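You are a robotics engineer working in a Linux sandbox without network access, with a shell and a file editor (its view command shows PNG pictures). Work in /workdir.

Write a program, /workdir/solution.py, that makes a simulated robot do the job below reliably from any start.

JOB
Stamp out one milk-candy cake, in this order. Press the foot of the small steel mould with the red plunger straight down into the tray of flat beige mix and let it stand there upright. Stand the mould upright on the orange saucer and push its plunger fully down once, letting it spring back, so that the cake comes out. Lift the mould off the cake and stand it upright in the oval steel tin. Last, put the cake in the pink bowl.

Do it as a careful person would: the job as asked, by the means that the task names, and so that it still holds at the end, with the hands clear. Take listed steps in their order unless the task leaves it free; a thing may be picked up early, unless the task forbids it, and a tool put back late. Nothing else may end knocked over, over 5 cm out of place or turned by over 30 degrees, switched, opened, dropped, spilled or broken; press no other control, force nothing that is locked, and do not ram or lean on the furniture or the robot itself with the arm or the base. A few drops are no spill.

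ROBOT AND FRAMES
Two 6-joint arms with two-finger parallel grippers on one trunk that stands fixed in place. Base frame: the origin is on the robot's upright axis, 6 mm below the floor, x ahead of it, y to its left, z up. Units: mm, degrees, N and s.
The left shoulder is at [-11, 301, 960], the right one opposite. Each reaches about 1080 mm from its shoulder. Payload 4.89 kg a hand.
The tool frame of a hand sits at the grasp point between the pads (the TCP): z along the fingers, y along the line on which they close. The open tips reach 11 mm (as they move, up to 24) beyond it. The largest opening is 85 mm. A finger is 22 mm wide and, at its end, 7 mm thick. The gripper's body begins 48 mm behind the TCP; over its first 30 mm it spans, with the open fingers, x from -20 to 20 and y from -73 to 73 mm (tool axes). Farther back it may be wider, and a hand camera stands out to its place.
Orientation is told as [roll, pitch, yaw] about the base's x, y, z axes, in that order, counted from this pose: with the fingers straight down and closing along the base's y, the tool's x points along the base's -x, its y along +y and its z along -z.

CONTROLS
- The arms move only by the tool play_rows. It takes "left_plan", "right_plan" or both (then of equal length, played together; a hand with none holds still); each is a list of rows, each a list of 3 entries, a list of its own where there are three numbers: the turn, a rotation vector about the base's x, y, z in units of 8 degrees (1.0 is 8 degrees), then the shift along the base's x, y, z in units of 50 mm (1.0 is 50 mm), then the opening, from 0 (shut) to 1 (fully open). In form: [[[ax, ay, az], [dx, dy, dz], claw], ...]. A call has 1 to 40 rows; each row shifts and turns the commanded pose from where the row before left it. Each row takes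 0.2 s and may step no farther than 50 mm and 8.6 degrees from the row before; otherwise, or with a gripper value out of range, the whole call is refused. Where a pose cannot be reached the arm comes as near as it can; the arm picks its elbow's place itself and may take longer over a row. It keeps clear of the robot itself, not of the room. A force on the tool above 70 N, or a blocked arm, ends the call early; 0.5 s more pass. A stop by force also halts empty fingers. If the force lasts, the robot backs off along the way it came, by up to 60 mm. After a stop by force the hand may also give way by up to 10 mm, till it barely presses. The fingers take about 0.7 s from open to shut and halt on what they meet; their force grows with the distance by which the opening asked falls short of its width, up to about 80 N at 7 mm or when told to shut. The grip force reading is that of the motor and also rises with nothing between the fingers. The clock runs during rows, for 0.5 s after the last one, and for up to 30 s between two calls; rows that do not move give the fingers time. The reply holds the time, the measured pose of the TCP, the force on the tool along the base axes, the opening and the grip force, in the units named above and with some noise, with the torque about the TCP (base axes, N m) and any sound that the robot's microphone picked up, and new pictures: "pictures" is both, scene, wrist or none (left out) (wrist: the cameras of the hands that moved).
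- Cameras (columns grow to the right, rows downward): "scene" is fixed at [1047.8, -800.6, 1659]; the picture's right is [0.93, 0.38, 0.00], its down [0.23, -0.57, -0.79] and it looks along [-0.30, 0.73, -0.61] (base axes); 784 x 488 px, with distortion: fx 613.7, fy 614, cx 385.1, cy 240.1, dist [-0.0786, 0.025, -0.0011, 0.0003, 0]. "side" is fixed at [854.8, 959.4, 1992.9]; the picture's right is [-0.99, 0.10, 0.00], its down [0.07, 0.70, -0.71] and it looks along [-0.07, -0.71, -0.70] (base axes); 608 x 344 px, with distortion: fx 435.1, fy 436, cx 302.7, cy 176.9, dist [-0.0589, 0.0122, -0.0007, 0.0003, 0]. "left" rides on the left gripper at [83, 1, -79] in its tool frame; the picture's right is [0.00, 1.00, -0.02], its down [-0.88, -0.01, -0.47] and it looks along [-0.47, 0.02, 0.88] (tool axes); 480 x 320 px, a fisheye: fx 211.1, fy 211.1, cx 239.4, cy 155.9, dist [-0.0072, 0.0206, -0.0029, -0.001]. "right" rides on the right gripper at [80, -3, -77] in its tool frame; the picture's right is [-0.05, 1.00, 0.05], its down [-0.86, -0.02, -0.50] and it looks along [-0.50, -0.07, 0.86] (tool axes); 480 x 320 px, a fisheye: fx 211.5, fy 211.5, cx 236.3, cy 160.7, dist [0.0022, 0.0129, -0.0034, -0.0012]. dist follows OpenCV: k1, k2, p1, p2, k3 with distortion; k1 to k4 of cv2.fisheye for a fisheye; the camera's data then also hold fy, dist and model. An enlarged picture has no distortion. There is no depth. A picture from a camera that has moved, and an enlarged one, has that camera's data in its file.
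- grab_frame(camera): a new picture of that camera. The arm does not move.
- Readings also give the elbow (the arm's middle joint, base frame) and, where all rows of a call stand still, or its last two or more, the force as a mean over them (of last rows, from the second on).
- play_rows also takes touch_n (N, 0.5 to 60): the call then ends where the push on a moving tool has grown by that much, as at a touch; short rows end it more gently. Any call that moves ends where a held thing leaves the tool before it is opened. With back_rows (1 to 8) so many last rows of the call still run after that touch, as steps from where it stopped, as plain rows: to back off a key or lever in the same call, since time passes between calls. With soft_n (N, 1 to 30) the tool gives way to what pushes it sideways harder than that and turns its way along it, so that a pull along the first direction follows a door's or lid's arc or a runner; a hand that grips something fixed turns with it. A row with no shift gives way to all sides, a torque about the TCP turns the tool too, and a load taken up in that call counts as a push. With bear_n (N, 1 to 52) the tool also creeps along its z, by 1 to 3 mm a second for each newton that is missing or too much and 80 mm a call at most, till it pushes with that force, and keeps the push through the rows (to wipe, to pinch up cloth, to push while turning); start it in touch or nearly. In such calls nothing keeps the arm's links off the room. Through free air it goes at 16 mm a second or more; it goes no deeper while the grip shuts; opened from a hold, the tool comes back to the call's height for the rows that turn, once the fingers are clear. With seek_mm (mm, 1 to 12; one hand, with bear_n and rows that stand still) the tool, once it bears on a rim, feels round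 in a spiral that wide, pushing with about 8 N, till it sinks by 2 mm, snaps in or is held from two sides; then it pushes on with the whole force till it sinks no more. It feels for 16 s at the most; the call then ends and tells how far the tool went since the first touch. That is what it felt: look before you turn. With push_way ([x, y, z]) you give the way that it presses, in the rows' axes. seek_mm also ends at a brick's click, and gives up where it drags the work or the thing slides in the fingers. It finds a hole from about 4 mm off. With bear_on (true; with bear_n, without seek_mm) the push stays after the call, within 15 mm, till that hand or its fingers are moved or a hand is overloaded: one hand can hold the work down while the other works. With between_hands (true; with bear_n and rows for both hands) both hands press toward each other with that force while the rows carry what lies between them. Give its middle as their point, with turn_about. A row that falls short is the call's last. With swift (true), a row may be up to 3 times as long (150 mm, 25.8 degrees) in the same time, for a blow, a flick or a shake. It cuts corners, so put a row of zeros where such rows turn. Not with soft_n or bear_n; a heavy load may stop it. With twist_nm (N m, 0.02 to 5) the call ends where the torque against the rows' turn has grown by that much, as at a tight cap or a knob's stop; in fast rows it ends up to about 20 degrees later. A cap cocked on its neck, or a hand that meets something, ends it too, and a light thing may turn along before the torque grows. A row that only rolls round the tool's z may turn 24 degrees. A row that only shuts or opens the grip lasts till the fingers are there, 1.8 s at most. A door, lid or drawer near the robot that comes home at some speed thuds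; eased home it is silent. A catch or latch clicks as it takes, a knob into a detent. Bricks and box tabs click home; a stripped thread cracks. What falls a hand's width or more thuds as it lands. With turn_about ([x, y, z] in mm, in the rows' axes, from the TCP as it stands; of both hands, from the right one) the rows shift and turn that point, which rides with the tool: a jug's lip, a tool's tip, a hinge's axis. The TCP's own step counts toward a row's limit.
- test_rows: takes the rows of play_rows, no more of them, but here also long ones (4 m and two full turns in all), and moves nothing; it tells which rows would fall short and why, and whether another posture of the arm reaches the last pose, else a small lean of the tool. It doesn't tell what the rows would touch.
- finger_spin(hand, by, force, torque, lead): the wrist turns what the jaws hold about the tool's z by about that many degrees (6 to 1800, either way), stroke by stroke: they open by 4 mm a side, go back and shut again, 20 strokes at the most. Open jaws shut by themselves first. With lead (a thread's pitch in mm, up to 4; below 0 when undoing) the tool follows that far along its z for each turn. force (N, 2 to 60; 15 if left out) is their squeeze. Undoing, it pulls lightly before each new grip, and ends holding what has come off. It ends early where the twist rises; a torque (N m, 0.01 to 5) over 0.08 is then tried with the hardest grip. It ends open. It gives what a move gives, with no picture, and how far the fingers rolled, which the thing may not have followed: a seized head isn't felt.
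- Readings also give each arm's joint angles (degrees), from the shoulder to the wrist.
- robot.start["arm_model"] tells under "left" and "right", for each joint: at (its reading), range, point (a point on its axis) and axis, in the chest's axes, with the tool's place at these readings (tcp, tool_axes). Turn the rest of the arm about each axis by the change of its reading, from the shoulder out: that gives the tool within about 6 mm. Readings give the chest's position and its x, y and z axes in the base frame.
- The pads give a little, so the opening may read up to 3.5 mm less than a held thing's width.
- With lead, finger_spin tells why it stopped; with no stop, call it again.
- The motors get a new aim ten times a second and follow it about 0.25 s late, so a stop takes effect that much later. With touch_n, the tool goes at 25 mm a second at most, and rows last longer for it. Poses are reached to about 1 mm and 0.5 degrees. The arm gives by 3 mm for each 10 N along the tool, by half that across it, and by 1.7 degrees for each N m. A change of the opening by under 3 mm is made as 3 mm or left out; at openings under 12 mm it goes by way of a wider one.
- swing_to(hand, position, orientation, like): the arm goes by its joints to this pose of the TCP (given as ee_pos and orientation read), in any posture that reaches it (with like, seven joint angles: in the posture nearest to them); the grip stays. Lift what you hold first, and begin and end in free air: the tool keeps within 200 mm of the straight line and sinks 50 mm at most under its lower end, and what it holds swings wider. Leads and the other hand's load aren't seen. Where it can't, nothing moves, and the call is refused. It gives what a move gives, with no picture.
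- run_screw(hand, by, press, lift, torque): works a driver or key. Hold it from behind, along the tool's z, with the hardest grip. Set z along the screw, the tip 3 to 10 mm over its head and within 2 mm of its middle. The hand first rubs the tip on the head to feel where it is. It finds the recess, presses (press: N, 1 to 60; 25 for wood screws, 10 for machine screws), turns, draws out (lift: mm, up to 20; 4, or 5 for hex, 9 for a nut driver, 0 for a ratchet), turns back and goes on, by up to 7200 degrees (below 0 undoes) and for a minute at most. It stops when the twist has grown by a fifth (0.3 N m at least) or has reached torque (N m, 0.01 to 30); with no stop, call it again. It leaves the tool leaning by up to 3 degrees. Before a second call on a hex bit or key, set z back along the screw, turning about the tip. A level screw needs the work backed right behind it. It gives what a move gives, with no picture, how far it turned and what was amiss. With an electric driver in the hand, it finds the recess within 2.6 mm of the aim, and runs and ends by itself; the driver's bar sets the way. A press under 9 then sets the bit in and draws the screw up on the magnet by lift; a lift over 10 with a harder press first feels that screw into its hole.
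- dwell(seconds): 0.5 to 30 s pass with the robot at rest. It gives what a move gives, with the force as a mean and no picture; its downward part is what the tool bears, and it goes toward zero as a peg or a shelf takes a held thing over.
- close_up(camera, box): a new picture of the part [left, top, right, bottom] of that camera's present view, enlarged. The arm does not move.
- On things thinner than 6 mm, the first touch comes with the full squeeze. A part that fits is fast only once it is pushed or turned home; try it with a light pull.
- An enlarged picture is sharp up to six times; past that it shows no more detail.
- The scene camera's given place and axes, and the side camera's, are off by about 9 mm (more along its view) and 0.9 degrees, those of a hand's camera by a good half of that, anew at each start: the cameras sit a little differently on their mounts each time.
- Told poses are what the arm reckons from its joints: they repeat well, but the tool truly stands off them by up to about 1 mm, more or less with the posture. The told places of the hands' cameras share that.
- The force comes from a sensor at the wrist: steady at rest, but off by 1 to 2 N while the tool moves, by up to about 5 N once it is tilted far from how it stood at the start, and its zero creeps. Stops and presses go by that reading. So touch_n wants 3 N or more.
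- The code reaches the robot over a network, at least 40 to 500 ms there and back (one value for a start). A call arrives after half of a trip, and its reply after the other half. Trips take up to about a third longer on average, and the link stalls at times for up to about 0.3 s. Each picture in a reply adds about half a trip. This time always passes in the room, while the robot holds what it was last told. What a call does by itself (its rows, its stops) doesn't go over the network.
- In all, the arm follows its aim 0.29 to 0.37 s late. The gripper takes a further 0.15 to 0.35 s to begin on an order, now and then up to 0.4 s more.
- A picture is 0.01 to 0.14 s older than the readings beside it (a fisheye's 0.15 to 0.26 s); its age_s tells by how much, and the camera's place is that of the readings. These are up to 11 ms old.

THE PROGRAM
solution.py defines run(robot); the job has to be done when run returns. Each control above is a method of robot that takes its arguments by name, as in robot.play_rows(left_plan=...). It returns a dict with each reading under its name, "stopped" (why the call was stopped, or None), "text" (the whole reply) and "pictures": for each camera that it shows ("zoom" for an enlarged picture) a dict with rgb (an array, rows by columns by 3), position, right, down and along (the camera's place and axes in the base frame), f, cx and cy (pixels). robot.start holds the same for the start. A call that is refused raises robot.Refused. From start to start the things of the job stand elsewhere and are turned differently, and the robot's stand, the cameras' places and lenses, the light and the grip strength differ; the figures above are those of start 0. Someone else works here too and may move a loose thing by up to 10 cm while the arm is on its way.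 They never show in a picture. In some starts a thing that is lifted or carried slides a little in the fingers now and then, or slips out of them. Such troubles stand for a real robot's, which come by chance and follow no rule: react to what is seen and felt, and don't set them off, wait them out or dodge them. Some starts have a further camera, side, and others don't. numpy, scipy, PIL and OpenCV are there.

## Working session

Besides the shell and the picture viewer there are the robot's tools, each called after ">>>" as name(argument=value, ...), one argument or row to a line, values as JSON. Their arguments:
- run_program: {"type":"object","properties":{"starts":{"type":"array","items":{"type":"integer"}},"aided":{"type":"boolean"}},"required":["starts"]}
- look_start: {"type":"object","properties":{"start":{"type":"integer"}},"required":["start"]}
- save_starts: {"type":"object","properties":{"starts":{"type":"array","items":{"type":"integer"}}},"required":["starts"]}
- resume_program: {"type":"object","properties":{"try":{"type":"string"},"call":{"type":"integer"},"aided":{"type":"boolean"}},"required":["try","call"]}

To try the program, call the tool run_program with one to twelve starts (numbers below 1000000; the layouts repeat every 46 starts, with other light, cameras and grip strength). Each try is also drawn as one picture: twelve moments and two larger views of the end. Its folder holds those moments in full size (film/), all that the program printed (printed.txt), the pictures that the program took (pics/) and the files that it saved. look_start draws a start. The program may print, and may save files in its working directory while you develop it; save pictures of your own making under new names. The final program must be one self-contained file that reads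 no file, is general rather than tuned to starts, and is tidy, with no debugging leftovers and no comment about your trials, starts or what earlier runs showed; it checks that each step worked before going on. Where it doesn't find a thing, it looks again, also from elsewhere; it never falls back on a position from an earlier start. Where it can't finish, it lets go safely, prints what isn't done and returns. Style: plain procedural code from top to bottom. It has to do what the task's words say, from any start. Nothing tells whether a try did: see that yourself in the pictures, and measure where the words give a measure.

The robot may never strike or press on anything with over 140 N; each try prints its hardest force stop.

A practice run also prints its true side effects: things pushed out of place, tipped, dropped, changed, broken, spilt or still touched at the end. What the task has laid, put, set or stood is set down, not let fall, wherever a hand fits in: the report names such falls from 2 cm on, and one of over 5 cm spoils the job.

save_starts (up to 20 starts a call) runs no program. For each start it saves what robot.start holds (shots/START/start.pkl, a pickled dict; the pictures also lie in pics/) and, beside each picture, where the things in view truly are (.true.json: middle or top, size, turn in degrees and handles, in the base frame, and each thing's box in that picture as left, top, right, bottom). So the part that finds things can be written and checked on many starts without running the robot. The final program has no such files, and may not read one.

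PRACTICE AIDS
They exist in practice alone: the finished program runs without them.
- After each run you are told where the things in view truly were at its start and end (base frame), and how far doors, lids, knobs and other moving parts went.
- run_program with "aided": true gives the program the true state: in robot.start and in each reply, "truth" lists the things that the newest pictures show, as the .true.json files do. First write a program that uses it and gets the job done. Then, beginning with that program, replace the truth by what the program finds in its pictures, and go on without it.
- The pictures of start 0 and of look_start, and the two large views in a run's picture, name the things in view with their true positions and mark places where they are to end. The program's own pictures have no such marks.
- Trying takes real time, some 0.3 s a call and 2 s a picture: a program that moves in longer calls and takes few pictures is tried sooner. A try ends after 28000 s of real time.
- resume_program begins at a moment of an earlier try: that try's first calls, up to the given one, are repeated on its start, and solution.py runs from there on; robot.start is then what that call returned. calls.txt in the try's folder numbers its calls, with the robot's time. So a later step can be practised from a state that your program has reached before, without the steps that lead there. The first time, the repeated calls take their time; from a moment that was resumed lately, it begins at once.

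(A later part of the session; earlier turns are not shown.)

```bash
cd /workdir && cat dev/wrap.py; cat build.sh; for s in 46 62; do echo == $s; tail -32 runs/018_start$s/moves.txt | cut -c1-220; done
```

```text
# ================= development wrapper
import pickle as _pk, traceback as _tb, time as _time
np.set_printoptions(suppress=True, linewidth=200, precision=1)
_KEY = {'polvoron mould': 'mould', 'tray of polvoron mix': 'tray', 'oval flan tin': 'tin', 'melamine bowl': 'bowl', 'mould plunger': 'knob', 'saucer': 'saucer', 'polvoron cake': 'cake'}
_D = SimpleNamespace(calls=0, truth={}, looks=[], pics=[], t=0.0)
def _truth(r):
    seen = set()
    for t in r.get('truth') or []:
        n = _KEY.get(t['name'])
        if n is None or n in seen: continue
        t = dict(t, p=np.array(t.get('centre', t.get('top')), float)); old = _D.truth.get(n)
        if n == 'saucer' and old is not None and (apart(old['p'], t['p']) > 110 or abs(old['size'][0] - t['size'][0]) > 3): continue
        seen.add(n)
        if old is not None and n not in ('knob',) and not (n == 'mould' and (world.holder or old.get('held'))) and (np.linalg.norm(old['p'] - t['p']) > 2.5 or abs(old.get('tilt', 0) - t.get('tilt', 0)) > 2):
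            print(f'  !! {n} moved {old["p"]} -> {t["p"]} tilt {t.get("tilt")} calls {old["call"]}..{_D.calls}')
        t['call'] = _D.calls; t['held'] = bool(world.holder) if hasattr(world, 'holder') else False
        _D.truth[n] = t
class _Robot:
    def __init__(self, robot): self._r = robot; self.start = robot.start; self.Refused = robot.Refused
    def __getattr__(self, name):
        def call(**kw):
            r = getattr(self._r, name)(**kw); _D.calls += 1; _D.t = r.get('time', _D.t)
            if r.get('pictures'): _truth(r); _D.pics.append(_D.calls)
            if name == 'play_rows':
                h = 'left' if 'left_plan' in kw else 'right'
                _D.log.write(f"{_D.calls} t{_D.t} {h} n{len(kw[h + '_plan'])} {r[h + '_ee_pos']} {r[h + '_orientation']} F{r[h + '_force']} w{r[h + '_gripper_width']} gf{r[h + '_gripper_force']} q{r[h + '_joint angles']} {r['stopped']} {[l for l in r['text'].splitlines() if 'sound' in l or 'short' in l or 'heard' in l]}\n")
            return r
        return call
def _traced(fn):
    def inner(*a, **k):
        print(f'[{_D.calls} t{_D.t:.0f}] {fn.__name__}', *[x for x in a if isinstance(x, (str, int))])
        return fn(*a, **k)
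    return inner
for _n in ('pick_mould', 'set_mould', 'push_plunger', 'pick_cake', 'set_cake', 'find', 'bare_spot', 'hand_cake_over', 'right_mould', 'empty_hands'):
    if _n in globals(): globals()[_n] = _traced(globals()[_n])
_look = look
def look(hand, name, near):
    n0 = len(_D.pics); ok = _look(hand, name, near); t = world.things.get(name); T = _D.truth.get(name); now = hand_pose(hand)
    o = f'   {_D.calls} look {hand[0]} {name} {ok} sw{posture(now).swing:.0f} t{now.tilt:.0f} h{now.tcp[2] - world.counter:.0f}'
    if ok:
        o += f' {t.place} yaw {t.yaw:.0f} sc {t.score:.2f} sz {getattr(t, "size", 0):.3f} d {apart(t.place, near):.1f}'
        if hasattr(t, 'knob'): o += f' kz {t.knob[2] - t.place[2] - KNOB_HEIGHT * world.scale:.1f}'
        if T is not None: o += f' | err {(t.place - T["p"])[:2]} {t.place[2] - T["foot_top_z"][0]:.1f} yaw {wrap(t.yaw - T["yaw"], 180):.0f} tilt {T["tilt"]}'
    print(o)
    _D.looks.append(dict(hand=hand, name=name, near=near, ok=ok, pics=_D.pics[n0:], truth=dict(_D.truth), counter=world.counter, scale=world.scale,
                         things={k: SimpleNamespace(**vars(v)) for k, v in world.things.items()}, pose=now, error=world.camera_error.get(hand), holder=world.holder))
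    return ok
_mould_axis = mould_axis
def mould_axis(cams, knob):
    k, a, sc = _mould_axis(cams, knob); T = _D.truth.get('knob'); o = f'   {_D.calls} axis n{len(cams)} knob {k - UP * world.counter} a {a * 100} sc {sc:.2f}'
    if T is not None:
        ta = -unit(T['axis']); tk = np.array(T['handles'][0]) - 4.5 * world.scale * ta
        o += f' | knob err {knob - tk} {k - tk} ang {np.degrees(np.arccos(min(1, a @ ta))):.1f} stem err {k - 60 * a - tk + 60 * ta}'
    print(o)
    _D.looks.append(dict(name='axis', cams=[dict(c, rgb=c['rgb'].astype(np.float16)) for c in cams], knob=knob, truth=dict(_D.truth), counter=world.counter, scale=world.scale))
    return k, a, sc
def _told(name, fmt):
    fn = globals()[name]
    def inner(*a, **k):
        r = fn(*a, **k); print(name, fmt(r, *a)); return r
    globals()[name] = inner
_h = lambda hand: f"h{hand_pose(hand).tcp[2] - world.counter:.1f} F{world.reading[hand + '_force']}"
_p = lambda p: p and f"{p.hand[0]} sw{posture(p).swing:.0f} t{p.tilt:.0f} b{p.bank:.0f} span{posture(p).span:.0f}"
_told('feel_down', lambda r, hand, *a: f'{r} {_h(hand)}')
_told('knob_in_hand', lambda r, hand: r)
_told('push_to_stop', lambda r, push: r)
_told('pinch', lambda r, hand, w: f"seen {w:.1f} read {r} asked {world.opening[hand]:.1f} gf {world.reading[hand + '_gripper_force']}")
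_told('close_on_stem', lambda r, g: _p(g))
_told('plan_release', lambda g, hand, t, w: g and f"{t} {_p(g)} fall {(g.tcp + g.axes @ cake_in_hand(t, w) - world.things['bowl'].place)[2] - CAKE_HEIGHT * world.scale / 2:.0f}")
_run = run
def run(robot):
    _D.log = open('moves.txt', 'w'); _truth(robot.start)
    try:
        _run(_Robot(robot))
    except Exception:
        print(_tb.format_exc())
    print('END calls', _D.calls, 'pics', len(_D.pics), 't', _D.t, 'scale %.3f counter %.1f' % (world.scale, world.counter), world.camera_error, 'cpu %.0f' % _time.process_time())
    _D.log.close(); _pk.dump(_D.looks, open('looks.pkl', 'wb'))
    print(' ' * 3000)
#!/bin/sh
# ./build.sh [dev [extra.py]]
cd /workdir; cat src/*.py > solution.py; [ "$1" = dev ] && cat dev/wrap.py >> solution.py; [ -n "$2" ] && cat dev/$2.py >> solution.py; python3 -m py_compile solution.py; rm -rf __pycache__; wc -l solution.py
== 46
126 t232.2 left n4 [751.9, -324.8, 991.2] [0.3, 45.2, 152.8] F[0.6, -1.5, -0.9] w48.8 gf0.0 q[41.9, 65.1, 0.0, 31.8, 141.2, 100.1, -169.5] None []
127 t234.2 left n5 [742.5, -319.7, 1002.0] [0.3, 45.2, 152.8] F[0.5, -1.7, -3.4] w48.8 gf0.0 q[42.1, 62.3, 0.0, 35.7, 142.3, 100.2, -169.4] None []
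128 t237.6 left n12 [656.7, -274.7, 1097.6] [0.3, 45.2, 152.8] F[0.6, -1.5, -3.3] w48.8 gf0.1 q[44.0, 43.0, 0.0, 57.6, 144.6, 101.5, -168.0] None []
132 t251.5 left n40 [404.9, 397.3, 1238.2] [-0.2, 10.4, -23.3] F[-0.8, -0.5, 0.0] w48.8 gf0.1 q[-14.4, -14.8, 0.0, 87.0, 63.8, 96.2, -37.2] None []
133 t255.2 left n14 [329.2, 598.5, 1279.7] [-0.2, 0.0, 58.3] F[0.1, -0.4, -0.1] w48.8 gf0.0 q[-58.2, -22.2, 0.0, 86.8, 64.5, 89.8, 0.1] None []
134 t256.8 left n3 [330.3, 600.4, 1279.5] [-0.1, 0.0, 57.7] F[-0.9, -0.2, 0.5] w48.8 gf0.1 q[-58.2, -21.9, 0.0, 86.6, 64.7, 89.9, -0.5] None []
135 t263.1 right n27 [764.3, 182.6, 1096.8] [0.1, 42.5, -136.1] F[-0.6, 2.5, 0.7] w70.7 gf0.1 q[29.8, 43.0, 0.0, 56.1, 140.8, 80.6, 169.5] None []
136 t264.7 right n3 [765.5, 181.1, 1098.6] [0.1, 42.5, -136.1] F[-0.1, 3.3, 0.3] w70.7 gf0.1 q[29.6, 43.0, 0.0, 55.9, 140.6, 80.6, 169.4] None []
139 t268.5 right n8 [836.1, 255.3, 993.9] [-0.3, 42.3, -134.9] F[0.0, 2.5, 0.1] w51.7 gf0.1 q[31.3, 66.4, 0.0, 26.9, 134.8, 80.4, 169.6] None []
142 t271.9 right n6 [835.8, 254.1, 978.8] [0.2, 42.7, -134.5] F[-0.1, 2.6, 1.0] w51.7 gf0.0 q[31.3, 66.4, 0.0, 29.5, 137.7, 80.6, 169.5] None []
143 t277.2 right n27 [836.0, 254.2, 956.3] [0.1, 42.7, -134.6] F[0.3, 3.1, 2.1] w51.7 gf0.4 q[31.3, 67.2, 0.0, 31.3, 140.3, 80.6, 169.5] stopped in row 22 (right hand): the force on the tool changed by as much as was ask
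144 t278.8 right n3 [836.0, 254.2, 959.1] [0.2, 42.7, -134.5] F[0.0, 3.2, 0.8] w51.7 gf0.1 q[31.3, 67.0, 0.0, 31.1, 139.9, 80.6, 169.5] None []
145 t280.9 right n4 [836.0, 254.2, 959.1] [0.2, 42.7, -134.5] F[-0.1, 3.1, 0.8] w36.7 gf0.0 q[31.3, 67.0, 0.0, 31.1, 139.9, 80.6, 169.5] None []
146 t283.1 right n4 [836.1, 254.2, 959.1] [0.2, 42.7, -134.5] F[0.0, 3.3, 0.6] w43.6 gf0.0 q[31.3, 67.0, 0.0, 31.1, 139.9, 80.6, 169.5] None []
147 t285.1 right n4 [836.0, 254.2, 959.1] [0.2, 42.7, -134.5] F[0.1, 3.0, 0.9] w36.7 gf0.0 q[31.3, 67.0, 0.0, 31.1, 139.9, 80.6, 169.5] None []
148 t287.3 right n4 [836.1, 254.2, 959.1] [0.2, 42.7, -134.5] F[0.1, 3.2, 0.8] w43.6 gf0.1 q[31.3, 67.0, 0.0, 31.1, 139.9, 80.6, 169.5] None []
149 t289.5 right n4 [836.1, 254.2, 959.1] [0.2, 42.7, -134.5] F[0.2, 3.1, 0.7] w36.4 gf0.8 q[31.3, 67.0, 0.0, 31.1, 139.9, 80.6, 169.5] None []
150 t291.7 right n4 [836.1, 254.2, 959.1] [0.2, 42.7, -134.5] F[-0.2, 3.4, 0.8] w43.2 gf0.0 q[31.3, 67.0, 0.0, 31.1, 139.9, 80.6, 169.5] None []
151 t293.7 right n4 [836.0, 254.2, 959.1] [0.2, 42.7, -134.5] F[0.2, 3.1, 0.7] w36.4 gf30.2 q[31.3, 67.0, 0.0, 31.1, 139.9, 80.6, 169.5] None []
152 t296.2 right n8 [836.2, 254.3, 984.2] [-0.3, 42.3, -134.9] F[-0.1, 2.7, -0.7] w36.4 gf30.0 q[31.2, 66.4, 0.0, 28.4, 136.2, 80.3, 169.6] None []
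153 t299.2 right n10 [829.8, 250.4, 1098.5] [-0.3, 42.3, -134.9] F[-0.4, 2.6, 0.1] w36.4 gf30.0 q[31.2, 66.5, 0.0, 11.5, 119.4, 80.3, 169.6] None []
154 t304.2 right n17 [975.1, -148.6, 1098.5] [0.4, 35.0, -159.0] F[-0.2, 2.3, -0.2] w36.0 gf29.8 q[6.4, 51.0, 0.0, 37.1, 122.3, 82.1, 168.0] None []
156 t307.2 right n7 [1031.6, -123.5, 1033.3] [-0.2, 35.1, -158.8] F[-0.6, 2.1, 0.5] w36.0 gf29.8 q[7.5, 69.3, 0.0, 11.3, 114.9, 82.0, 168.7] None []
158 t309.9 right n5 [1034.3, -124.9, 1022.7] [-0.2, 35.1, -158.3] F[-0.7, 2.7, 0.1] w36.0 gf29.9 q[7.3, 69.8, 0.0, 11.8, 115.8, 81.6, 168.1] None []
159 t312.6 right n9 [1037.8, -125.1, 988.6] [-0.2, 35.1, -158.3] F[-0.4, 1.5, 0.8] w36.0 gf29.8 q[7.2, 69.6, 0.0, 17.1, 120.9, 81.6, 168.1] None []
160 t315.4 right n9 [1037.9, -125.1, 978.8] [0.4, 34.9, -158.0] F[-0.5, 2.1, 0.5] w36.0 gf30.3 q[7.3, 69.8, 0.0, 18.2, 122.0, 82.0, 167.9] None []
162 t318.0 right n4 [1037.9, -125.1, 978.6] [0.4, 34.9, -158.0] F[-0.4, 1.9, 0.9] w44.8 gf0.0 q[7.4, 69.8, 0.0, 18.2, 122.0, 82.0, 167.9] None []
163 t320.6 right n8 [1031.2, -126.2, 1033.4] [0.4, 34.9, -158.0] F[0.2, 2.1, 0.3] w44.8 gf0.1 q[7.3, 68.9, 0.0, 11.8, 114.8, 82.0, 167.9] None []
164 t322.5 right n5 [970.4, -152.4, 1098.0] [0.0, 34.6, -159.5] F[-0.3, 1.4, 0.3] w70.0 gf0.0 q[6.2, 50.0, 0.0, 38.7, 122.5, 82.0, 168.2] None []
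168 t326.2 right n4 [970.4, -152.3, 1098.2] [0.0, 34.6, -159.5] F[-0.5, 1.6, 0.4] w70.0 gf0.1 q[6.2, 50.0, 0.0, 38.7, 122.5, 82.0, 168.2] None []
169 t332.8 right n27 [330.3, -599.6, 1281.1] [0.0, 0.2, -58.2] F[0.3, -0.2, 0.0] w70.0 gf0.1 q[-58.0, -21.7, 0.0, 86.3, 64.3, 90.0, 0.2] None []
170 t334.4 right n3 [330.3, -600.7, 1280.1] [0.0, 0.2, -58.2] F[0.5, 0.3, -0.1] w70.0 gf0.0 q[-58.1, -21.7, 0.0, 86.4, 64.5, 90.0, 0.1] None []
== 62
121 t188.7 right n6 [1057.5, -678.4, 930.2] [0.1, 44.9, 146.2] F[1.7, 1.0, 0.6] w16.7 gf23.9 q[-19.6, 71.2, 0.0, 28.3, 143.5, 100.0, -169.9] None []
122 t191.3 right n3 [1057.2, -677.7, 893.8] [-0.5, 45.1, 145.8] F[1.3, 0.7, 0.9] w16.7 gf23.5 q[-19.7, 72.9, 0.0, 30.5, 147.6, 99.8, -169.7] None []
123 t194.2 right n21 [1057.2, -677.6, 885.6] [-0.4, 45.1, 145.9] F[1.5, 0.8, 2.2] w16.7 gf23.7 q[-19.7, 73.4, 0.0, 30.5, 148.2, 99.8, -169.7] stopped in row 11 (right hand): the force on the tool changed by as much as wa
124 t196.3 right n4 [1057.2, -677.6, 885.7] [-0.4, 45.1, 145.9] F[1.0, 1.1, 1.5] w47.5 gf0.0 q[-19.7, 73.4, 0.0, 30.5, 148.2, 99.8, -169.7] None []
125 t198.3 right n6 [1048.7, -671.5, 896.2] [-0.4, 45.1, 145.9] F[1.6, 0.8, 0.6] w47.5 gf0.1 q[-19.5, 70.4, 0.0, 35.1, 149.8, 99.9, -169.5] None []
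126 t201.4 right n12 [964.2, -614.9, 997.5] [-0.4, 45.1, 145.9] F[1.8, 0.6, 0.9] w47.5 gf0.1 q[-17.6, 48.6, 0.0, 62.6, 155.2, 101.3, -168.1] None []
130 t211.6 right n13 [579.9, -330.9, 999.3] [0.0, 25.1, 122.7] F[1.4, -0.1, 0.3] w70.7 gf0.1 q[5.0, 4.8, 0.0, 113.6, 130.7, 112.1, -120.1] None []
133 t214.2 right n7 [603.1, -374.3, 894.6] [0.3, 24.8, 117.5] F[0.8, -0.1, 0.6] w44.8 gf0.1 q[0.3, 16.3, 0.0, 117.9, 145.9, 112.0, -119.4] None []
136 t216.4 right n5 [603.4, -374.7, 879.1] [-0.2, 24.8, 117.3] F[1.2, -0.6, 0.3] w44.8 gf0.0 q[0.1, 18.0, 0.0, 119.0, 149.1, 111.8, -119.5] None []
137 t221.0 right n27 [603.5, -374.5, 859.2] [-0.2, 24.8, 117.3] F[1.0, -0.5, 0.7] w44.8 gf0.3 q[0.1, 20.3, 0.0, 119.8, 152.2, 111.8, -119.5] stopped in row 20 (right hand): the force on the tool changed by as much as was
138 t222.3 right n3 [602.5, -374.9, 862.2] [-0.2, 25.3, 117.3] F[0.8, 0.4, -0.3] w44.8 gf0.0 q[0.3, 19.9, 0.0, 120.0, 152.2, 112.3, -119.5] None []
139 t224.2 right n4 [602.5, -374.9, 862.2] [-0.2, 25.3, 117.8] F[1.4, 0.3, 0.1] w30.8 gf0.0 q[0.3, 19.9, 0.0, 120.1, 152.5, 112.2, -120.0] None []
140 t226.0 right n4 [602.5, -374.9, 862.2] [-0.2, 25.3, 117.8] F[1.3, 0.5, 0.2] w37.6 gf0.1 q[0.3, 19.9, 0.0, 120.1, 152.5, 112.2, -120.0] None []
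141 t227.9 right n4 [602.5, -374.9, 862.2] [-0.2, 25.3, 117.8] F[1.0, 0.0, 0.2] w30.8 gf0.0 q[0.3, 19.9, 0.0, 120.1, 152.5, 112.2, -120.0] None []
142 t229.7 right n4 [602.5, -374.9, 862.2] [-0.2, 25.3, 117.8] F[1.2, 0.5, 0.0] w37.6 gf0.0 q[0.3, 19.9, 0.0, 120.1, 152.5, 112.2, -120.0] None []
143 t231.6 right n4 [602.5, -374.9, 862.2] [-0.2, 25.3, 117.8] F[1.4, 0.3, -0.1] w30.0 gf1.1 q[0.3, 19.9, 0.0, 120.1, 152.5, 112.2, -120.0] None []
144 t233.7 right n4 [602.5, -374.9, 862.2] [-0.2, 25.3, 117.8] F[1.5, 0.5, 0.2] w37.2 gf0.2 q[0.3, 19.9, 0.0, 120.1, 152.5, 112.2, -120.0] None []
145 t235.8 right n4 [602.5, -374.9, 862.3] [-0.2, 25.3, 117.8] F[1.5, 0.3, 0.0] w30.0 gf22.8 q[0.3, 19.9, 0.0, 120.1, 152.5, 112.2, -120.0] None []
146 t238.0 right n7 [603.3, -374.6, 887.0] [0.3, 24.8, 117.6] F[0.9, -0.1, -0.9] w30.0 gf22.6 q[0.2, 17.2, 0.0, 118.4, 147.3, 112.0, -119.6] None []
147 t240.7 right n10 [603.2, -374.8, 997.9] [0.3, 24.8, 117.6] F[0.9, 0.0, -0.7] w30.0 gf23.2 q[0.2, 7.3, 0.0, 110.7, 129.8, 112.0, -119.6] None []
148 t245.5 right n15 [982.6, -372.2, 998.2] [-0.4, 25.1, 161.8] F[0.1, 0.3, 0.8] w30.0 gf22.7 q[-3.9, 52.4, 0.0, 43.9, 120.8, 95.7, -167.0] None []
150 t247.8 right n7 [1037.0, -390.0, 933.2] [0.0, 25.0, 161.4] F[0.3, 0.3, 1.1] w30.0 gf23.5 q[-4.7, 66.3, 0.0, 26.6, 117.3, 95.8, -167.3] None []
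152 t249.6 right n5 [1036.5, -393.3, 923.7] [0.0, 25.0, 161.4] F[0.3, 0.1, 1.1] w30.0 gf23.3 q[-4.9, 66.2, 0.0, 28.1, 118.8, 95.7, -167.6] None []
153 t253.0 right n13 [1036.4, -395.1, 871.2] [0.0, 25.1, 161.4] F[0.9, -0.4, 1.4] w30.0 gf23.3 q[-5.0, 68.0, 0.0, 32.3, 124.8, 95.7, -167.7] None []
154 t255.3 right n8 [1036.1, -394.2, 863.7] [-0.1, 25.1, 161.4] F[0.6, -0.1, 3.8] w30.0 gf23.1 q[-5.0, 68.3, 0.0, 32.9, 125.6, 95.7, -167.6] None []
156 t257.4 right n4 [1036.3, -394.3, 862.7] [0.1, 24.9, 161.1] F[0.2, -0.5, 1.3] w38.0 gf0.1 q[-4.9, 68.5, 0.0, 32.4, 125.2, 95.9, -167.2] None []
157 t260.1 right n10 [1036.3, -394.3, 933.0] [0.1, 24.9, 161.1] F[0.5, 0.3, 0.9] w38.0 gf0.2 q[-4.9, 66.3, 0.0, 26.6, 117.1, 95.9, -167.2] None []
158 t261.6 right n4 [980.1, -375.3, 998.0] [0.1, 24.9, 162.1] F[0.4, 0.1, 0.8] w69.9 gf0.1 q[-4.1, 52.1, 0.0, 44.5, 120.8, 95.8, -167.4] None []
162 t263.8 right n4 [980.2, -375.3, 998.0] [0.1, 24.9, 162.1] F[0.7, -0.1, 0.9] w69.9 gf0.1 q[-4.1, 52.1, 0.0, 44.5, 120.8, 95.8, -167.4] None []
163 t272.6 right n40 [329.6, -600.9, 1278.9] [0.2, -0.2, -58.0] F[1.0, 0.6, -0.2] w69.9 gf0.2 q[-58.4, -22.1, 0.0, 86.9, 65.0, 89.8, -0.4] None []
164 t273.5 right n1 [329.7, -601.0, 1278.8] [0.2, -0.2, -57.9] F[1.3, 0.2, -0.2] w69.9 gf0.1 q[-58.4, -22.1, 0.0, 86.9, 65.0, 89.8, -0.4] None []
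165 t274.8 right n3 [329.4, -600.4, 1279.9] [-0.1, 0.2, -58.3] F[1.4, 0.4, -0.1] w69.9 gf0.1 q[-58.1, -21.8, 0.0, 86.5, 64.5, 90.1, 0.2] None []
```

```bash
cd /workdir && for d in runs/01[3-8]_*; do p=$(grep -h -E "^pinch|^ *pinch" $d/printed.txt | tr '\n' ';' | cut -c1-150); st=$(awk '{for(i=1;i<=NF;i++){if($i ~ /^w1[5-9]\./ || $i ~ /^w2[01]\./){print $i,$(i+1); exit}}}' $d/moves.txt); echo "$d $st | $p"; done
```

```text
runs/013_start1 w16.7 gf35.8 | pinch 30.0 31.0 31.3 0.1;pinch 30.0 30.2 30.3 0.0;pinch 30.0 29.4 29.6 0.8;pinch 30.0 28.6 29.6 2.9;
runs/013_start101 w16.8 gf26.6 | pinch 30.3 31.3 31.5 0.1;pinch 30.3 30.5 30.4 0.0;pinch 30.3 29.7 29.7 0.6;pinch 30.3 28.9 29.7 1.9;pinch 30.3 28.5 29.7 2.2;
runs/013_start148 w18.8 gf85.1 | pinch 34.8 35.8 36.4 0.1;pinch 34.8 35.0 35.2 0.0;pinch 34.8 34.2 34.4 0.2;pinch 34.8 33.4 34.0 3.3;pinch 34.8 32.8 34.0 6.8;
runs/013_start25 w18.8 gf75.3 | pinch 35.8 36.8 37.2 0.1;pinch 35.8 36.0 36.4 0.0;pinch 35.8 35.2 35.1 0.1;pinch 35.8 34.4 35.1 4.4;
runs/013_start3 w18.7 gf39.1 | pinch 34.2 35.2 35.6 0.0;pinch 34.2 34.4 34.6 0.2;pinch 34.2 33.6 33.5 0.4;pinch 34.2 32.8 33.5 3.3;
runs/013_start4 w18.9 gf83.3 | pinch 34.6 35.6 35.5 0.1;pinch 34.6 34.8 34.4 0.1;pinch 34.6 34.0 34.4 0.0;pinch 34.6 33.2 34.0 2.6;
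runs/013_start5 w18.9 gf72.9 | pinch 34.5 35.5 35.2 0.1;pinch 34.5 34.7 35.2 0.0;pinch 34.5 33.9 34.3 0.1;pinch 34.5 33.1 34.0 2.8;
runs/013_start54 w18.6 gf86.0 | pinch 35.5 36.5 36.1 0.0;pinch 35.5 35.7 36.1 0.0;pinch 35.5 34.9 35.3 0.4;pinch 35.5 34.1 35.3 3.7;
runs/013_start6 w18.8 gf25.7 | pinch 34.7 35.7 35.6 0.0;pinch 34.7 34.9 34.7 0.1;pinch 34.7 34.1 34.4 0.5;pinch 34.7 33.3 34.4 2.2;
runs/013_start7 w17.2 gf33.9 | pinch 30.8 31.8 32.0 0.1;pinch 30.8 31.0 31.6 1.4;pinch 30.8 30.4 31.6 2.2;
runs/014_start11 w17.6 gf31.2 | pinch 34.1 35.1 35.3 0.1;pinch 34.1 34.3 35.3 1.5;pinch 34.1 34.1 35.3 2.9;
runs/014_start12 w17.1 gf49.6 | pinch 30.7 31.7 31.3 0.0;pinch 30.7 30.9 31.3 0.0;pinch 30.7 30.1 31.3 2.9;
runs/014_start13 w19.2 gf30.4 | 
runs/014_start14 w17.3 gf34.8 | pinch 30.1 31.1 31.4 0.0;pinch 30.1 30.3 30.7 0.7;pinch 30.1 29.5 30.7 2.6;
runs/014_start15 w17.6 gf29.6 | pinch 33.1 34.1 34.4 0.2;pinch 33.1 33.3 33.3 0.1;pinch 33.1 32.5 32.8 0.7;pinch 33.1 31.7 32.8 2.6;
runs/014_start16 w16.8 gf89.3 | pinch 30.5 31.5 32.0 0.4;pinch 30.5 30.7 31.2 0.1;pinch 30.5 29.9 30.0 0.8;pinch 30.5 29.1 30.0 5.1;
runs/014_start18 w16.3 gf25.9 | pinch 36.5 37.5 37.1 0.0;pinch 36.5 36.7 36.4 0.1;pinch 36.5 35.9 36.4 0.0;pinch 36.5 35.1 36.4 2.0;pinch 36.5 35.2 36.4 1.9;pinch 36.5 35.2 36.4 2.1;
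runs/014_start19 w19.2 gf50.4 | 
runs/014_start25 w18.8 gf75.9 | pinch 38.9 39.9 40.5 0.1;pinch 38.9 39.1 39.2 0.0;pinch 38.9 38.3 38.4 0.1;pinch 38.9 37.5 38.4 4.3;
runs/014_start3 w18.7 gf39.0 | pinch 33.3 34.3 34.6 0.1;pinch 33.3 33.5 33.8 0.4;pinch 33.3 32.7 33.8 2.6;
runs/014_start6 w18.8 gf25.7 | pinch 34.8 35.8 35.6 0.2;pinch 34.8 35.0 34.7 0.0;pinch 34.8 34.2 34.7 0.0;pinch 34.8 33.4 34.4 1.0;pinch 34.8 33.2 34.4 2.1;
runs/014_start7 w17.2 gf34.2 | pinch 30.5 31.5 31.2 0.0;pinch 30.5 30.7 31.2 1.7;pinch 30.5 30.0 30.8 2.9;
runs/015_start20 w19.2 gf55.6 | 
runs/015_start21 w16.5 gf63.7 | 
runs/015_start26 w18.3 gf74.8 | 
runs/015_start30 w16.8 gf72.3 | 
runs/016_start20 w19.2 gf56.0 | pinch 34.7 35.7 35.5 0.0;pinch 34.7 34.9 35.1 2.2;pinch 34.7 33.9 35.1 4.3;
runs/016_start22 w17.1 gf72.5 | pinch 31.3 32.3 32.5 0.1;pinch 31.3 31.5 31.9 1.8;pinch 31.3 30.7 31.9 6.0;
runs/016_start26 w18.3 gf74.9 | 
runs/016_start27 w19.3 gf51.6 | pinch 36.8 37.8 37.6 0.1;pinch 36.8 37.0 36.7 0.0;pinch 36.8 36.2 36.7 0.0;pinch 36.8 35.4 36.4 2.0;pinch 36.8 35.2 36.4 3.5;
runs/016_start28 w19.2 gf35.0 | 
runs/016_start29 w18.9 gf53.7 | 
runs/017_start28 w19.2 gf34.7 | pinch 35.4 36.4 35.8 0.1;pinch 35.4 35.6 35.8 0.0;pinch 35.4 34.8 35.2 0.0;pinch 35.4 34.0 34.9 1.6;pinch 35.4 33.7 34.9 3.1;pinch 35.3 36.3 36.5 0.0;
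runs/017_start29 w18.9 gf53.9 | pinch 37.5 38.5 38.4 0.1;pinch 37.5 37.7 38.4 0.1;pinch 37.5 36.9 37.6 0.1;pinch 37.5 36.1 37.6 3.1;pinch 44.1 45.1 45.2 0.1;pinch 44.1 44.3 44.9 1.7;
runs/017_start30 w16.8 gf71.7 | pinch 31.5 32.5 32.0 0.1;pinch 31.5 31.7 32.0 0.1;pinch 31.5 30.9 31.2 0.1;pinch 31.5 30.1 31.2 3.3;
runs/017_start31 w19.0 gf94.3 | pinch 35.3 36.3 36.4 0.0;pinch 35.3 35.5 35.7 0.3;pinch 35.3 34.7 35.4 2.5;pinch 36.0 37.0 37.1 0.7;pinch 36.0 36.2 37.1 4.3;
runs/017_start32 w18.8 gf71.2 | pinch 44.1 45.1 45.2 0.1;pinch 44.1 44.3 44.4 0.0;pinch 44.1 43.5 43.2 0.1;pinch 44.1 42.7 42.8 1.4;pinch 44.1 41.6 42.8 4.4;
runs/017_start33  | 
runs/018_start30 w16.8 gf72.0 | pinch seen 31.9 read 31.6 asked 30.4 gf 4.4;
runs/018_start33 w16.5 gf72.9 | pinch seen 29.5 read 29.6 asked 28.4 gf 5.0;
runs/018_start46 w18.7 gf30.8 | pinch seen 36.1 read 36.4 asked 34.7 gf 30.2;
runs/018_start47 w16.8 gf28.0 | pinch seen 30.9 read 31.5 asked 30.3 gf 26.4;pinch seen 30.6 read 30.9 asked 30.0 gf 2.1;
runs/018_start48 w19.2 gf93.8 | pinch seen 37.1 read 36.4 asked 35.7 gf 4.3;
runs/018_start51 w18.9 gf62.3 | pinch seen 33.9 read 34.1 asked 33.3 gf 2.6;
runs/018_start54 w18.6 gf85.7 | pinch seen 34.0 read 35.0 asked 34.2 gf 4.0;
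runs/018_start55 w16.7 gf60.3 | pinch seen 29.6 read 29.6 asked 28.4 gf 4.9;
runs/018_start56 w18.9 gf32.8 | pinch seen 35.6 read 34.8 asked 33.6 gf 2.5;
runs/018_start62 w16.7 gf23.8 | pinch seen 30.0 read 30.0 asked 28.8 gf 22.8;
runs/018_start67 w16.4 gf21.7 | pinch seen 31.9 read 31.3 asked 30.1 gf 2.1;
runs/018_start69 w16.8 gf82.1 | pinch seen 29.7 read 30.0 asked 29.1 gf 4.9;
```

```bash
cd /workdir && cat > dev/e5.py <<'E'
import numpy as np
def run(robot):
    s = robot.start
    hand = min(('left', 'right'), key=lambda h: s[h + '_ee_pos'][2])
    w0 = s[hand + '_gripper_width'] - 14
    def g(w, n=4):
        for _ in range(3):
            r = robot.play_rows(**{hand + '_plan': [[[0, 0, 0], [0, 0, 0], w / 85]] * n})
            if not r['stopped']: break
        return r[hand + '_gripper_width'], r[hand + '_gripper_force']
    out = []
    for a in np.arange(w0 + 2.5, w0 - 5, -0.15):
        w, f = g(a)
        o, _ = g(a + 8)
        out.append(f'{a:.2f}:{w}/{f}({o - 8:.1f})')
        if f > 15: break
    print(' '.join(out))
E
cp dev/e5.py solution.py; sed -n 142,146p runs/018_start46/calls.txt | cut -c1-150
```

```text
142 271.9 s play_rows
143 277.2 s play_rows
144 278.8 s play_rows
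145 280.9 s play_rows
146 283.1 s play_rows
```

>>> resume_program(
  try="018_start46",
  call=144,
  aided=true,
)

```text
start 46: the program ran to its end; ended at 438 s after 74 calls; force stops 0; side effects: the hand isn't clear of polvoron; picture: runs/019_start46/film.png
truly, at the start (base frame, mm): polvoron mould middle [887.0, -245.0, 973.0], turned 172.0 degrees; polvoron mix top [878.0, -102.0, 947.0], turned -180.0 degrees; saucer middle [842.0, 261.0, 938.0], turned 79.0 degrees; mould plunger middle [887.0, -245.0, 1038.0], slid to -0.0 (shut 0.0, open 13.0); oval flan tin middle [758.0, -330.0, 947.0], turned -111.0 degrees; melamine bowl middle [1050.0, -122.0, 958.0], turned -169.0 degrees
truly, at the end (base frame, mm): polvoron mould middle [761.0, -330.0, 977.0], turned 153.0 degrees; polvoron mix top [878.0, -102.0, 947.0], turned -180.0 degrees; saucer middle [842.0, 261.0, 938.0], turned 79.0 degrees; mould plunger middle [761.0, -330.0, 1042.0], slid to -0.0 (shut 0.0, open 13.0); oval flan tin middle [758.0, -330.0, 947.0], turned -111.0 degrees; melamine bowl middle [1050.0, -122.0, 958.0], turned -169.0 degrees; baking cabinet right drawer middle [850.0, 281.0, 717.0], slid to 0.0 (shut 0.0, open 345.0); lined paper pouch middle [1083.0, 355.0, 929.0], its own corners [[1002.0, 404.0, 929.0], [1007.0, 299.0, 929.0], [1165.0, 306.0, 929.0], [1160.0, 411.0, 929.0]], 100% lying open; soup sachet middle [787.0, 220.0, 693.0], turned -88.0 degrees; soup sachet middle [825.0, 351.0, 693.0], turned -65.0 degrees; saucer middle [1039.0, 54.0, 938.0], turned -177.0 degrees; spoon middle [784.0, 44.0, 692.0], turned 1.0 degrees; tray of polvoron mix middle [878.0, -102.0, 944.0], turned -180.0 degrees; spoon middle [797.0, -4.0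, 692.0], turned 3.0 degrees; sealer time dial middle [1165.0, 456.0, 968.0], turned to 0.0 degrees (shut 0.0, open 240.0); bowl cabinet left drawer middle [801.0, -59.0, 717.0], slid to 63.3 (shut 0.0, open 345.0)
truly, parts that move: mould plunger slides from 0 (shut) to 13 (open) mm: -0 at the start, -0 to 12.7 on the way, -0 at the end; bowl cabinet left drawer slides from 0 (shut) to 345 (open) mm: 63.3 at the start, 63.3 to 63.3 on the way, 63.3 at the end; bowl cabinet right drawer slides from 0 (shut) to 345 (open) mm: 0 at the start, 0 to 0 on the way, 0 at the end; ice crusher lid turns from 0 (shut) to 110 (open) degrees: -0 at the start, -0 to -0 on the way, -0 at the end; baking cabinet right drawer slides from 0 (shut) to 345 (open) mm: 0 at the start, 0 to 0 on the way, 0 at the end; sealer time dial turns from 0 (shut) to 240 (open) degrees: 0 at the start, 0 to 0 on the way, 0 at the end
40.20:40.9/0.0(40.8) 40.05:39.6/0.2(39.5) 39.90:39.6/0.1(39.5) 39.75:39.6/0.0(39.5) 39.60:39.6/0.1(39.5) 39.45:39.6/0.0(39.5) 39.30:39.6/0.1(39.5) 39.15:39.6/0.1(39.5) 39.00:38.9/0.0(38.8) 38.85:38.9/0.2(38.8) 38.70:38.9/0.0(38.8) 38.55:38.9/0.0(38.8) 38.40:38.9/0.0(38.8) 38.25:38.9/0.0(38.8) 38.10:37.6/0.0(38.8) 37.95:37.6/0.0(37.5) 37.80:37.6/0.1(37.5) 37.65:37.6/0.1(37.5) 37.50:37.6/0.1(37.5) 37.35:37.6/0.1(37.5) 37.20:37.6/0.1(37.5) 37.05:36.7/0.1(36.8) 36.90:36.7/0.1(36.8) 36.75:36.7/0.1(36.8) 36.60:36.7/0.1(36.8) 36.45:36.7/0.1(36.8) 36.30:36.7/0.0(36.8) 36.15:36.7/0.0(36.8) 36.00:36.4/1.1(35.9) 35.85:36.4/0.3(35.9) 35.70:36.4/0.0(35.9) 35.55:36.0/2.4(35.9) 35.40:36.0/2.6(35.9) 35.25:36.0/3.1(34.8) 35.10:36.0/2.3(34.8) 34.95:36.0/2.9(34.8) 34.80:36.0/30.1(34.8)
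```

>>> resume_program(
  try="018_start62",
  call=138,
  aided=true,
)

```text
start 62: the program ran to its end; ended at 340 s after 62 calls; force stops 0; side effects: the hand isn't clear of polvoron; picture: runs/020_start62/film.png
truly, at the start (base frame, mm): polvoron mould middle [1020.0, -801.0, 870.0], turned -108.0 degrees; polvoron mix top [896.0, -503.0, 847.0], turned -123.0 degrees; saucer middle [604.0, -380.0, 839.0], turned -19.0 degrees; mould plunger middle [1020.0, -801.0, 928.0], slid to -0.0 (shut 0.0, open 11.0); oval flan tin middle [1064.0, -684.0, 847.0], turned 163.0 degrees; melamine bowl middle [1033.0, -394.0, 857.0], turned -123.0 degrees; sealer arm middle [663.0, 123.0, 1015.0], turned to -0.0 degrees (shut 0.0, open 50.0); impulse sealer middle [666.0, 50.0, 873.0], turned -43.0 degrees; sealer time dial middle [735.0, -56.0, 866.0], turned to 0.0 degrees (shut 0.0, open 240.0); lined paper pouch middle [747.0, -171.0, 831.0], its own corners [[664.0, -191.0, 831.0], [733.0, -254.0, 831.0], [829.0, -151.0, 831.0], [760.0, -87.0, 831.0]], 100% lying open
truly, at the end (base frame, mm): polvoron mould middle [1067.0, -683.0, 874.0], turned -33.0 degrees; polvoron mix top [896.0, -503.0, 847.0], turned -123.0 degrees; saucer middle [604.0, -380.0, 839.0], turned -19.0 degrees; mould plunger middle [1067.0, -683.0, 931.0], slid to -0.0 (shut 0.0, open 11.0); oval flan tin middle [1064.0, -684.0, 847.0], turned 163.0 degrees; melamine bowl middle [1033.0, -394.0, 857.0], turned -123.0 degrees; baking cabinet right drawer middle [645.0, -364.0, 642.0], slid to 0.0 (shut 0.0, open 307.0); soup sachet middle [564.0, -362.0, 621.0], turned -23.0 degrees; lined paper pouch middle [747.0, -171.0, 831.0], its own corners [[664.0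, -191.0, 831.0], [733.0, -254.0, 831.0], [829.0, -151.0, 831.0], [760.0, -87.0, 831.0]], 100% lying open; soup sachet middle [672.0, -438.0, 621.0], turned -36.0 degrees; saucer middle [913.0, -302.0, 839.0], turned -133.0 degrees; coffee sachet middle [441.0, -239.0, 621.0], turned -43.0 degrees; tray of polvoron mix middle [896.0, -503.0, 845.0], turned -123.0 degrees; sealer time dial middle [735.0, -56.0, 866.0], turned to 0.0 degrees (shut 0.0, open 240.0); baking cabinet left drawer middle [424.0, -160.0, 642.0], slid to 0.0 (shut 0.0, open 307.0); coffee sachet middle [390.0, -191.0, 621.0], turned -43.0 degrees
truly, parts that move: mould plunger slides from 0 (shut) to 11 (open) mm: -0 at the start, -0 to 11.3 on the way, -0 at the end; sealer arm turns from 0 (shut) to 50 (open) degrees: -0 at the start, -0 to -0 on the way, -0 at the end; sealer time dial turns from 0 (shut) to 240 (open) degrees: 0 at the start, 0 to 0 on the way, 0 at the end; floor fan vanes turns from 0 (shut) to 180 (open) degrees: 0 at the start, 0 to 0 on the way, 0 at the end; ice crusher lid turns from 0 (shut) to 110 (open) degrees: -0 at the start, -0 to -0 on the way, -0 at the end; bowl cabinet right drawer slides from 0 (shut) to 307 (open) mm: 0 at the start, 0 to 0 on the way, 0 at the end; bowl cabinet left drawer slides from 0 (shut) to 307 (open) mm: 0 at the start, 0 to 0 on the way, 0 at the end; ice crusher crank turns from 0 (shut) to 360 (open) degrees: 0 at the start, 0 to 0 on the way, 0 at the end
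33.30:33.4/0.0(33.4) 33.15:33.4/0.1(33.4) 33.00:32.7/0.1(32.7) 32.85:32.7/0.0(32.7) 32.70:32.7/0.1(32.7) 32.55:32.7/0.0(32.7) 32.40:32.7/0.1(32.7) 32.25:32.7/0.0(32.7) 32.10:31.5/0.0(32.7) 31.95:31.5/0.0(31.5) 31.80:31.5/0.0(31.5) 31.65:31.5/0.0(31.5) 31.50:31.5/0.0(31.5) 31.35:31.5/0.0(31.5) 31.20:31.5/0.0(31.5) 31.05:30.8/0.0(30.8) 30.90:30.8/0.1(30.8) 30.75:30.8/0.0(30.8) 30.60:30.8/0.0(30.8) 30.45:30.8/0.1(30.8) 30.30:30.8/0.1(30.8) 30.15:30.8/0.1(30.8) 30.00:30.0/0.7(30.0) 29.85:30.0/0.1(30.0) 29.70:30.0/0.1(30.0) 29.55:30.0/1.7(30.0) 29.40:30.0/2.6(30.0) 29.25:30.0/2.6(28.9) 29.10:30.0/2.1(28.9) 28.95:30.0/2.3(28.9) 28.80:30.0/22.9(28.9)
```

```bash
cd /workdir && for s in 48 67 47; do echo == $s; grep -n "n27" runs/018_start$s/moves.txt | grep stopped | cut -c1-100; done
```

```text
== 48
84:143 t241.9 left n27 [791.1, 448.9, 973.8] [0.0, 35.0, -91.3] F[0.1, -1.9, -0.7] w51.6 gf0.1 q[-1.
== 67
78:138 t207.2 right n27 [336.6, -641.4, 842.1] [0.2, 25.0, -3.1] F[0.6, 0.4, 2.4] w46.5 gf0.0 q[-48.
== 47
107:190 t307.0 left n27 [779.2, 406.9, 848.5] [0.1, 25.1, -79.7] F[1.4, 0.5, 0.9] w46.5 gf0.2 q[-1.5
123:213 t352.5 left n27 [777.8, 405.5, 848.6] [0.1, 24.9, -85.5] F[0.8, 0.2, 1.3] w45.3 gf0.0 q[-1.4
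```

>>> resume_program(
  try="018_start48",
  call=144,
  aided=true,
)

```text
start 48: the program ran to its end; ended at 388 s after 78 calls; force stops 0; side effects: the hand isn't clear of polvoron; picture: runs/021_start48/film.png
truly, at the start (base frame, mm): polvoron mould middle [674.0, -44.0, 991.0], turned -126.0 degrees; polvoron mix top [814.0, 1.0, 964.0], turned 174.0 degrees; saucer middle [791.0, 453.0, 955.0], turned -22.0 degrees; mould plunger middle [674.0, -44.0, 1057.0], slid to -0.0 (shut 0.0, open 13.0); oval flan tin middle [796.0, -230.0, 965.0], turned 40.0 degrees; melamine bowl middle [991.0, -4.0, 975.0], turned 170.0 degrees
truly, at the end (base frame, mm): polvoron mould middle [799.0, -229.0, 995.0], turned -107.0 degrees; polvoron mix top [814.0, 1.0, 964.0], turned 174.0 degrees; saucer middle [791.0, 453.0, 955.0], turned -22.0 degrees; mould plunger middle [799.0, -229.0, 1061.0], slid to -0.0 (shut 0.0, open 13.0); oval flan tin middle [796.0, -230.0, 964.0], turned 40.0 degrees; melamine bowl middle [991.0, -4.0, 975.0], turned 170.0 degrees; lined paper pouch middle [1008.0, 463.0, 946.0], its own corners [[924.0, 510.0, 946.0], [932.0, 403.0, 946.0], [1093.0, 415.0, 946.0], [1084.0, 523.0, 946.0]], 100% lying open; baking cabinet right drawer middle [773.0, 379.0, 730.0], slid to 0.0 (shut 0.0, open 352.0); soup sachet middle [685.0, 448.0, 705.0], turned -74.0 degrees; soup sachet middle [723.0, 333.0, 705.0], turned -79.0 degrees; sealer time dial middle [1088.0, 568.0, 986.0], turned to 0.0 degrees (shut 0.0, open 240.0); saucer middle [974.0, 155.0, 955.0], turned -175.0 degrees; baking cabinet left drawer middle [746.0, 722.0, 730.0], slid to 0.0 (shut 0.0, open 352.0); lined paper pouch middle [1190.0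, 477.0, 946.0], its own corners [[1106.0, 524.0, 946.0], [1114.0, 417.0, 946.0], [1275.0, 430.0, 946.0], [1266.0, 537.0, 946.0]], 100% lying open; spoon middle [772.0, 136.0, 705.0], turned 12.0 degrees; impulse sealer middle [1112.0, 711.0, 994.0], turned -85.0 degrees
truly, parts that move: mould plunger slides from 0 (shut) to 13 (open) mm: -0 at the start, -0 to 12.9 on the way, -0 at the end; ice crusher lid turns from 0 (shut) to 110 (open) degrees: -0 at the start, -0 to -0 on the way, -0 at the end; bowl cabinet left drawer slides from 0 (shut) to 352 (open) mm: 0 at the start, 0 to 0 on the way, 0 at the end; bowl cabinet right drawer slides from 0 (shut) to 352 (open) mm: 68.2 at the start, 68.2 to 68.2 on the way, 68.2 at the end; ice crusher crank turns from 0 (shut) to 360 (open) degrees: 0 at the start, 0 to 0 on the way, 0 at the end; baking cabinet right drawer slides from 0 (shut) to 352 (open) mm: 0 at the start, 0 to 0 on the way, 0 at the end; sealer time dial turns from 0 (shut) to 240 (open) degrees: 0 at the start, 0 to 0 on the way, 0 at the end; baking cabinet left drawer slides from 0 (shut) to 352 (open) mm: 0 at the start, 0 to 0 on the way, 0 at the end
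40.10:40.8/0.2(40.4) 39.95:40.4/0.1(40.4) 39.80:39.6/0.0(40.4) 39.65:39.6/0.0(39.2) 39.50:39.6/0.8(39.5) 39.35:39.6/0.5(39.5) 39.20:39.1/0.1(39.5) 39.05:39.6/0.0(39.5) 38.90:39.1/0.0(39.5) 38.75:38.4/0.2(38.4) 38.60:38.4/0.1(38.4) 38.45:38.9/0.3(38.4) 38.30:38.4/0.1(38.4) 38.15:38.4/0.0(38.4) 38.00:38.4/0.1(38.4) 37.85:38.4/0.3(38.4) 37.70:37.2/0.1(37.1) 37.55:37.6/0.0(37.1) 37.40:37.6/0.1(37.6) 37.25:37.6/0.6(37.6) 37.10:37.6/0.0(37.6) 36.95:37.6/0.1(37.6) 36.80:36.4/0.1(36.4) 36.65:36.4/0.1(36.4) 36.50:36.4/0.0(36.4) 36.35:36.4/0.4(36.4) 36.20:36.4/0.3(36.4) 36.05:36.4/0.1(36.4) 35.90:36.4/4.6(35.9) 35.75:36.4/1.7(36.4) 35.60:36.4/5.9(35.6) 35.45:36.4/2.1(35.2) 35.30:36.4/5.9(35.9) 35.15:36.4/7.8(35.6) 35.00:36.4/8.3(35.6) 34.85:36.4/8.6(34.4) 34.70:36.4/8.4(34.8) 34.55:36.4/21.7(35.2)
```

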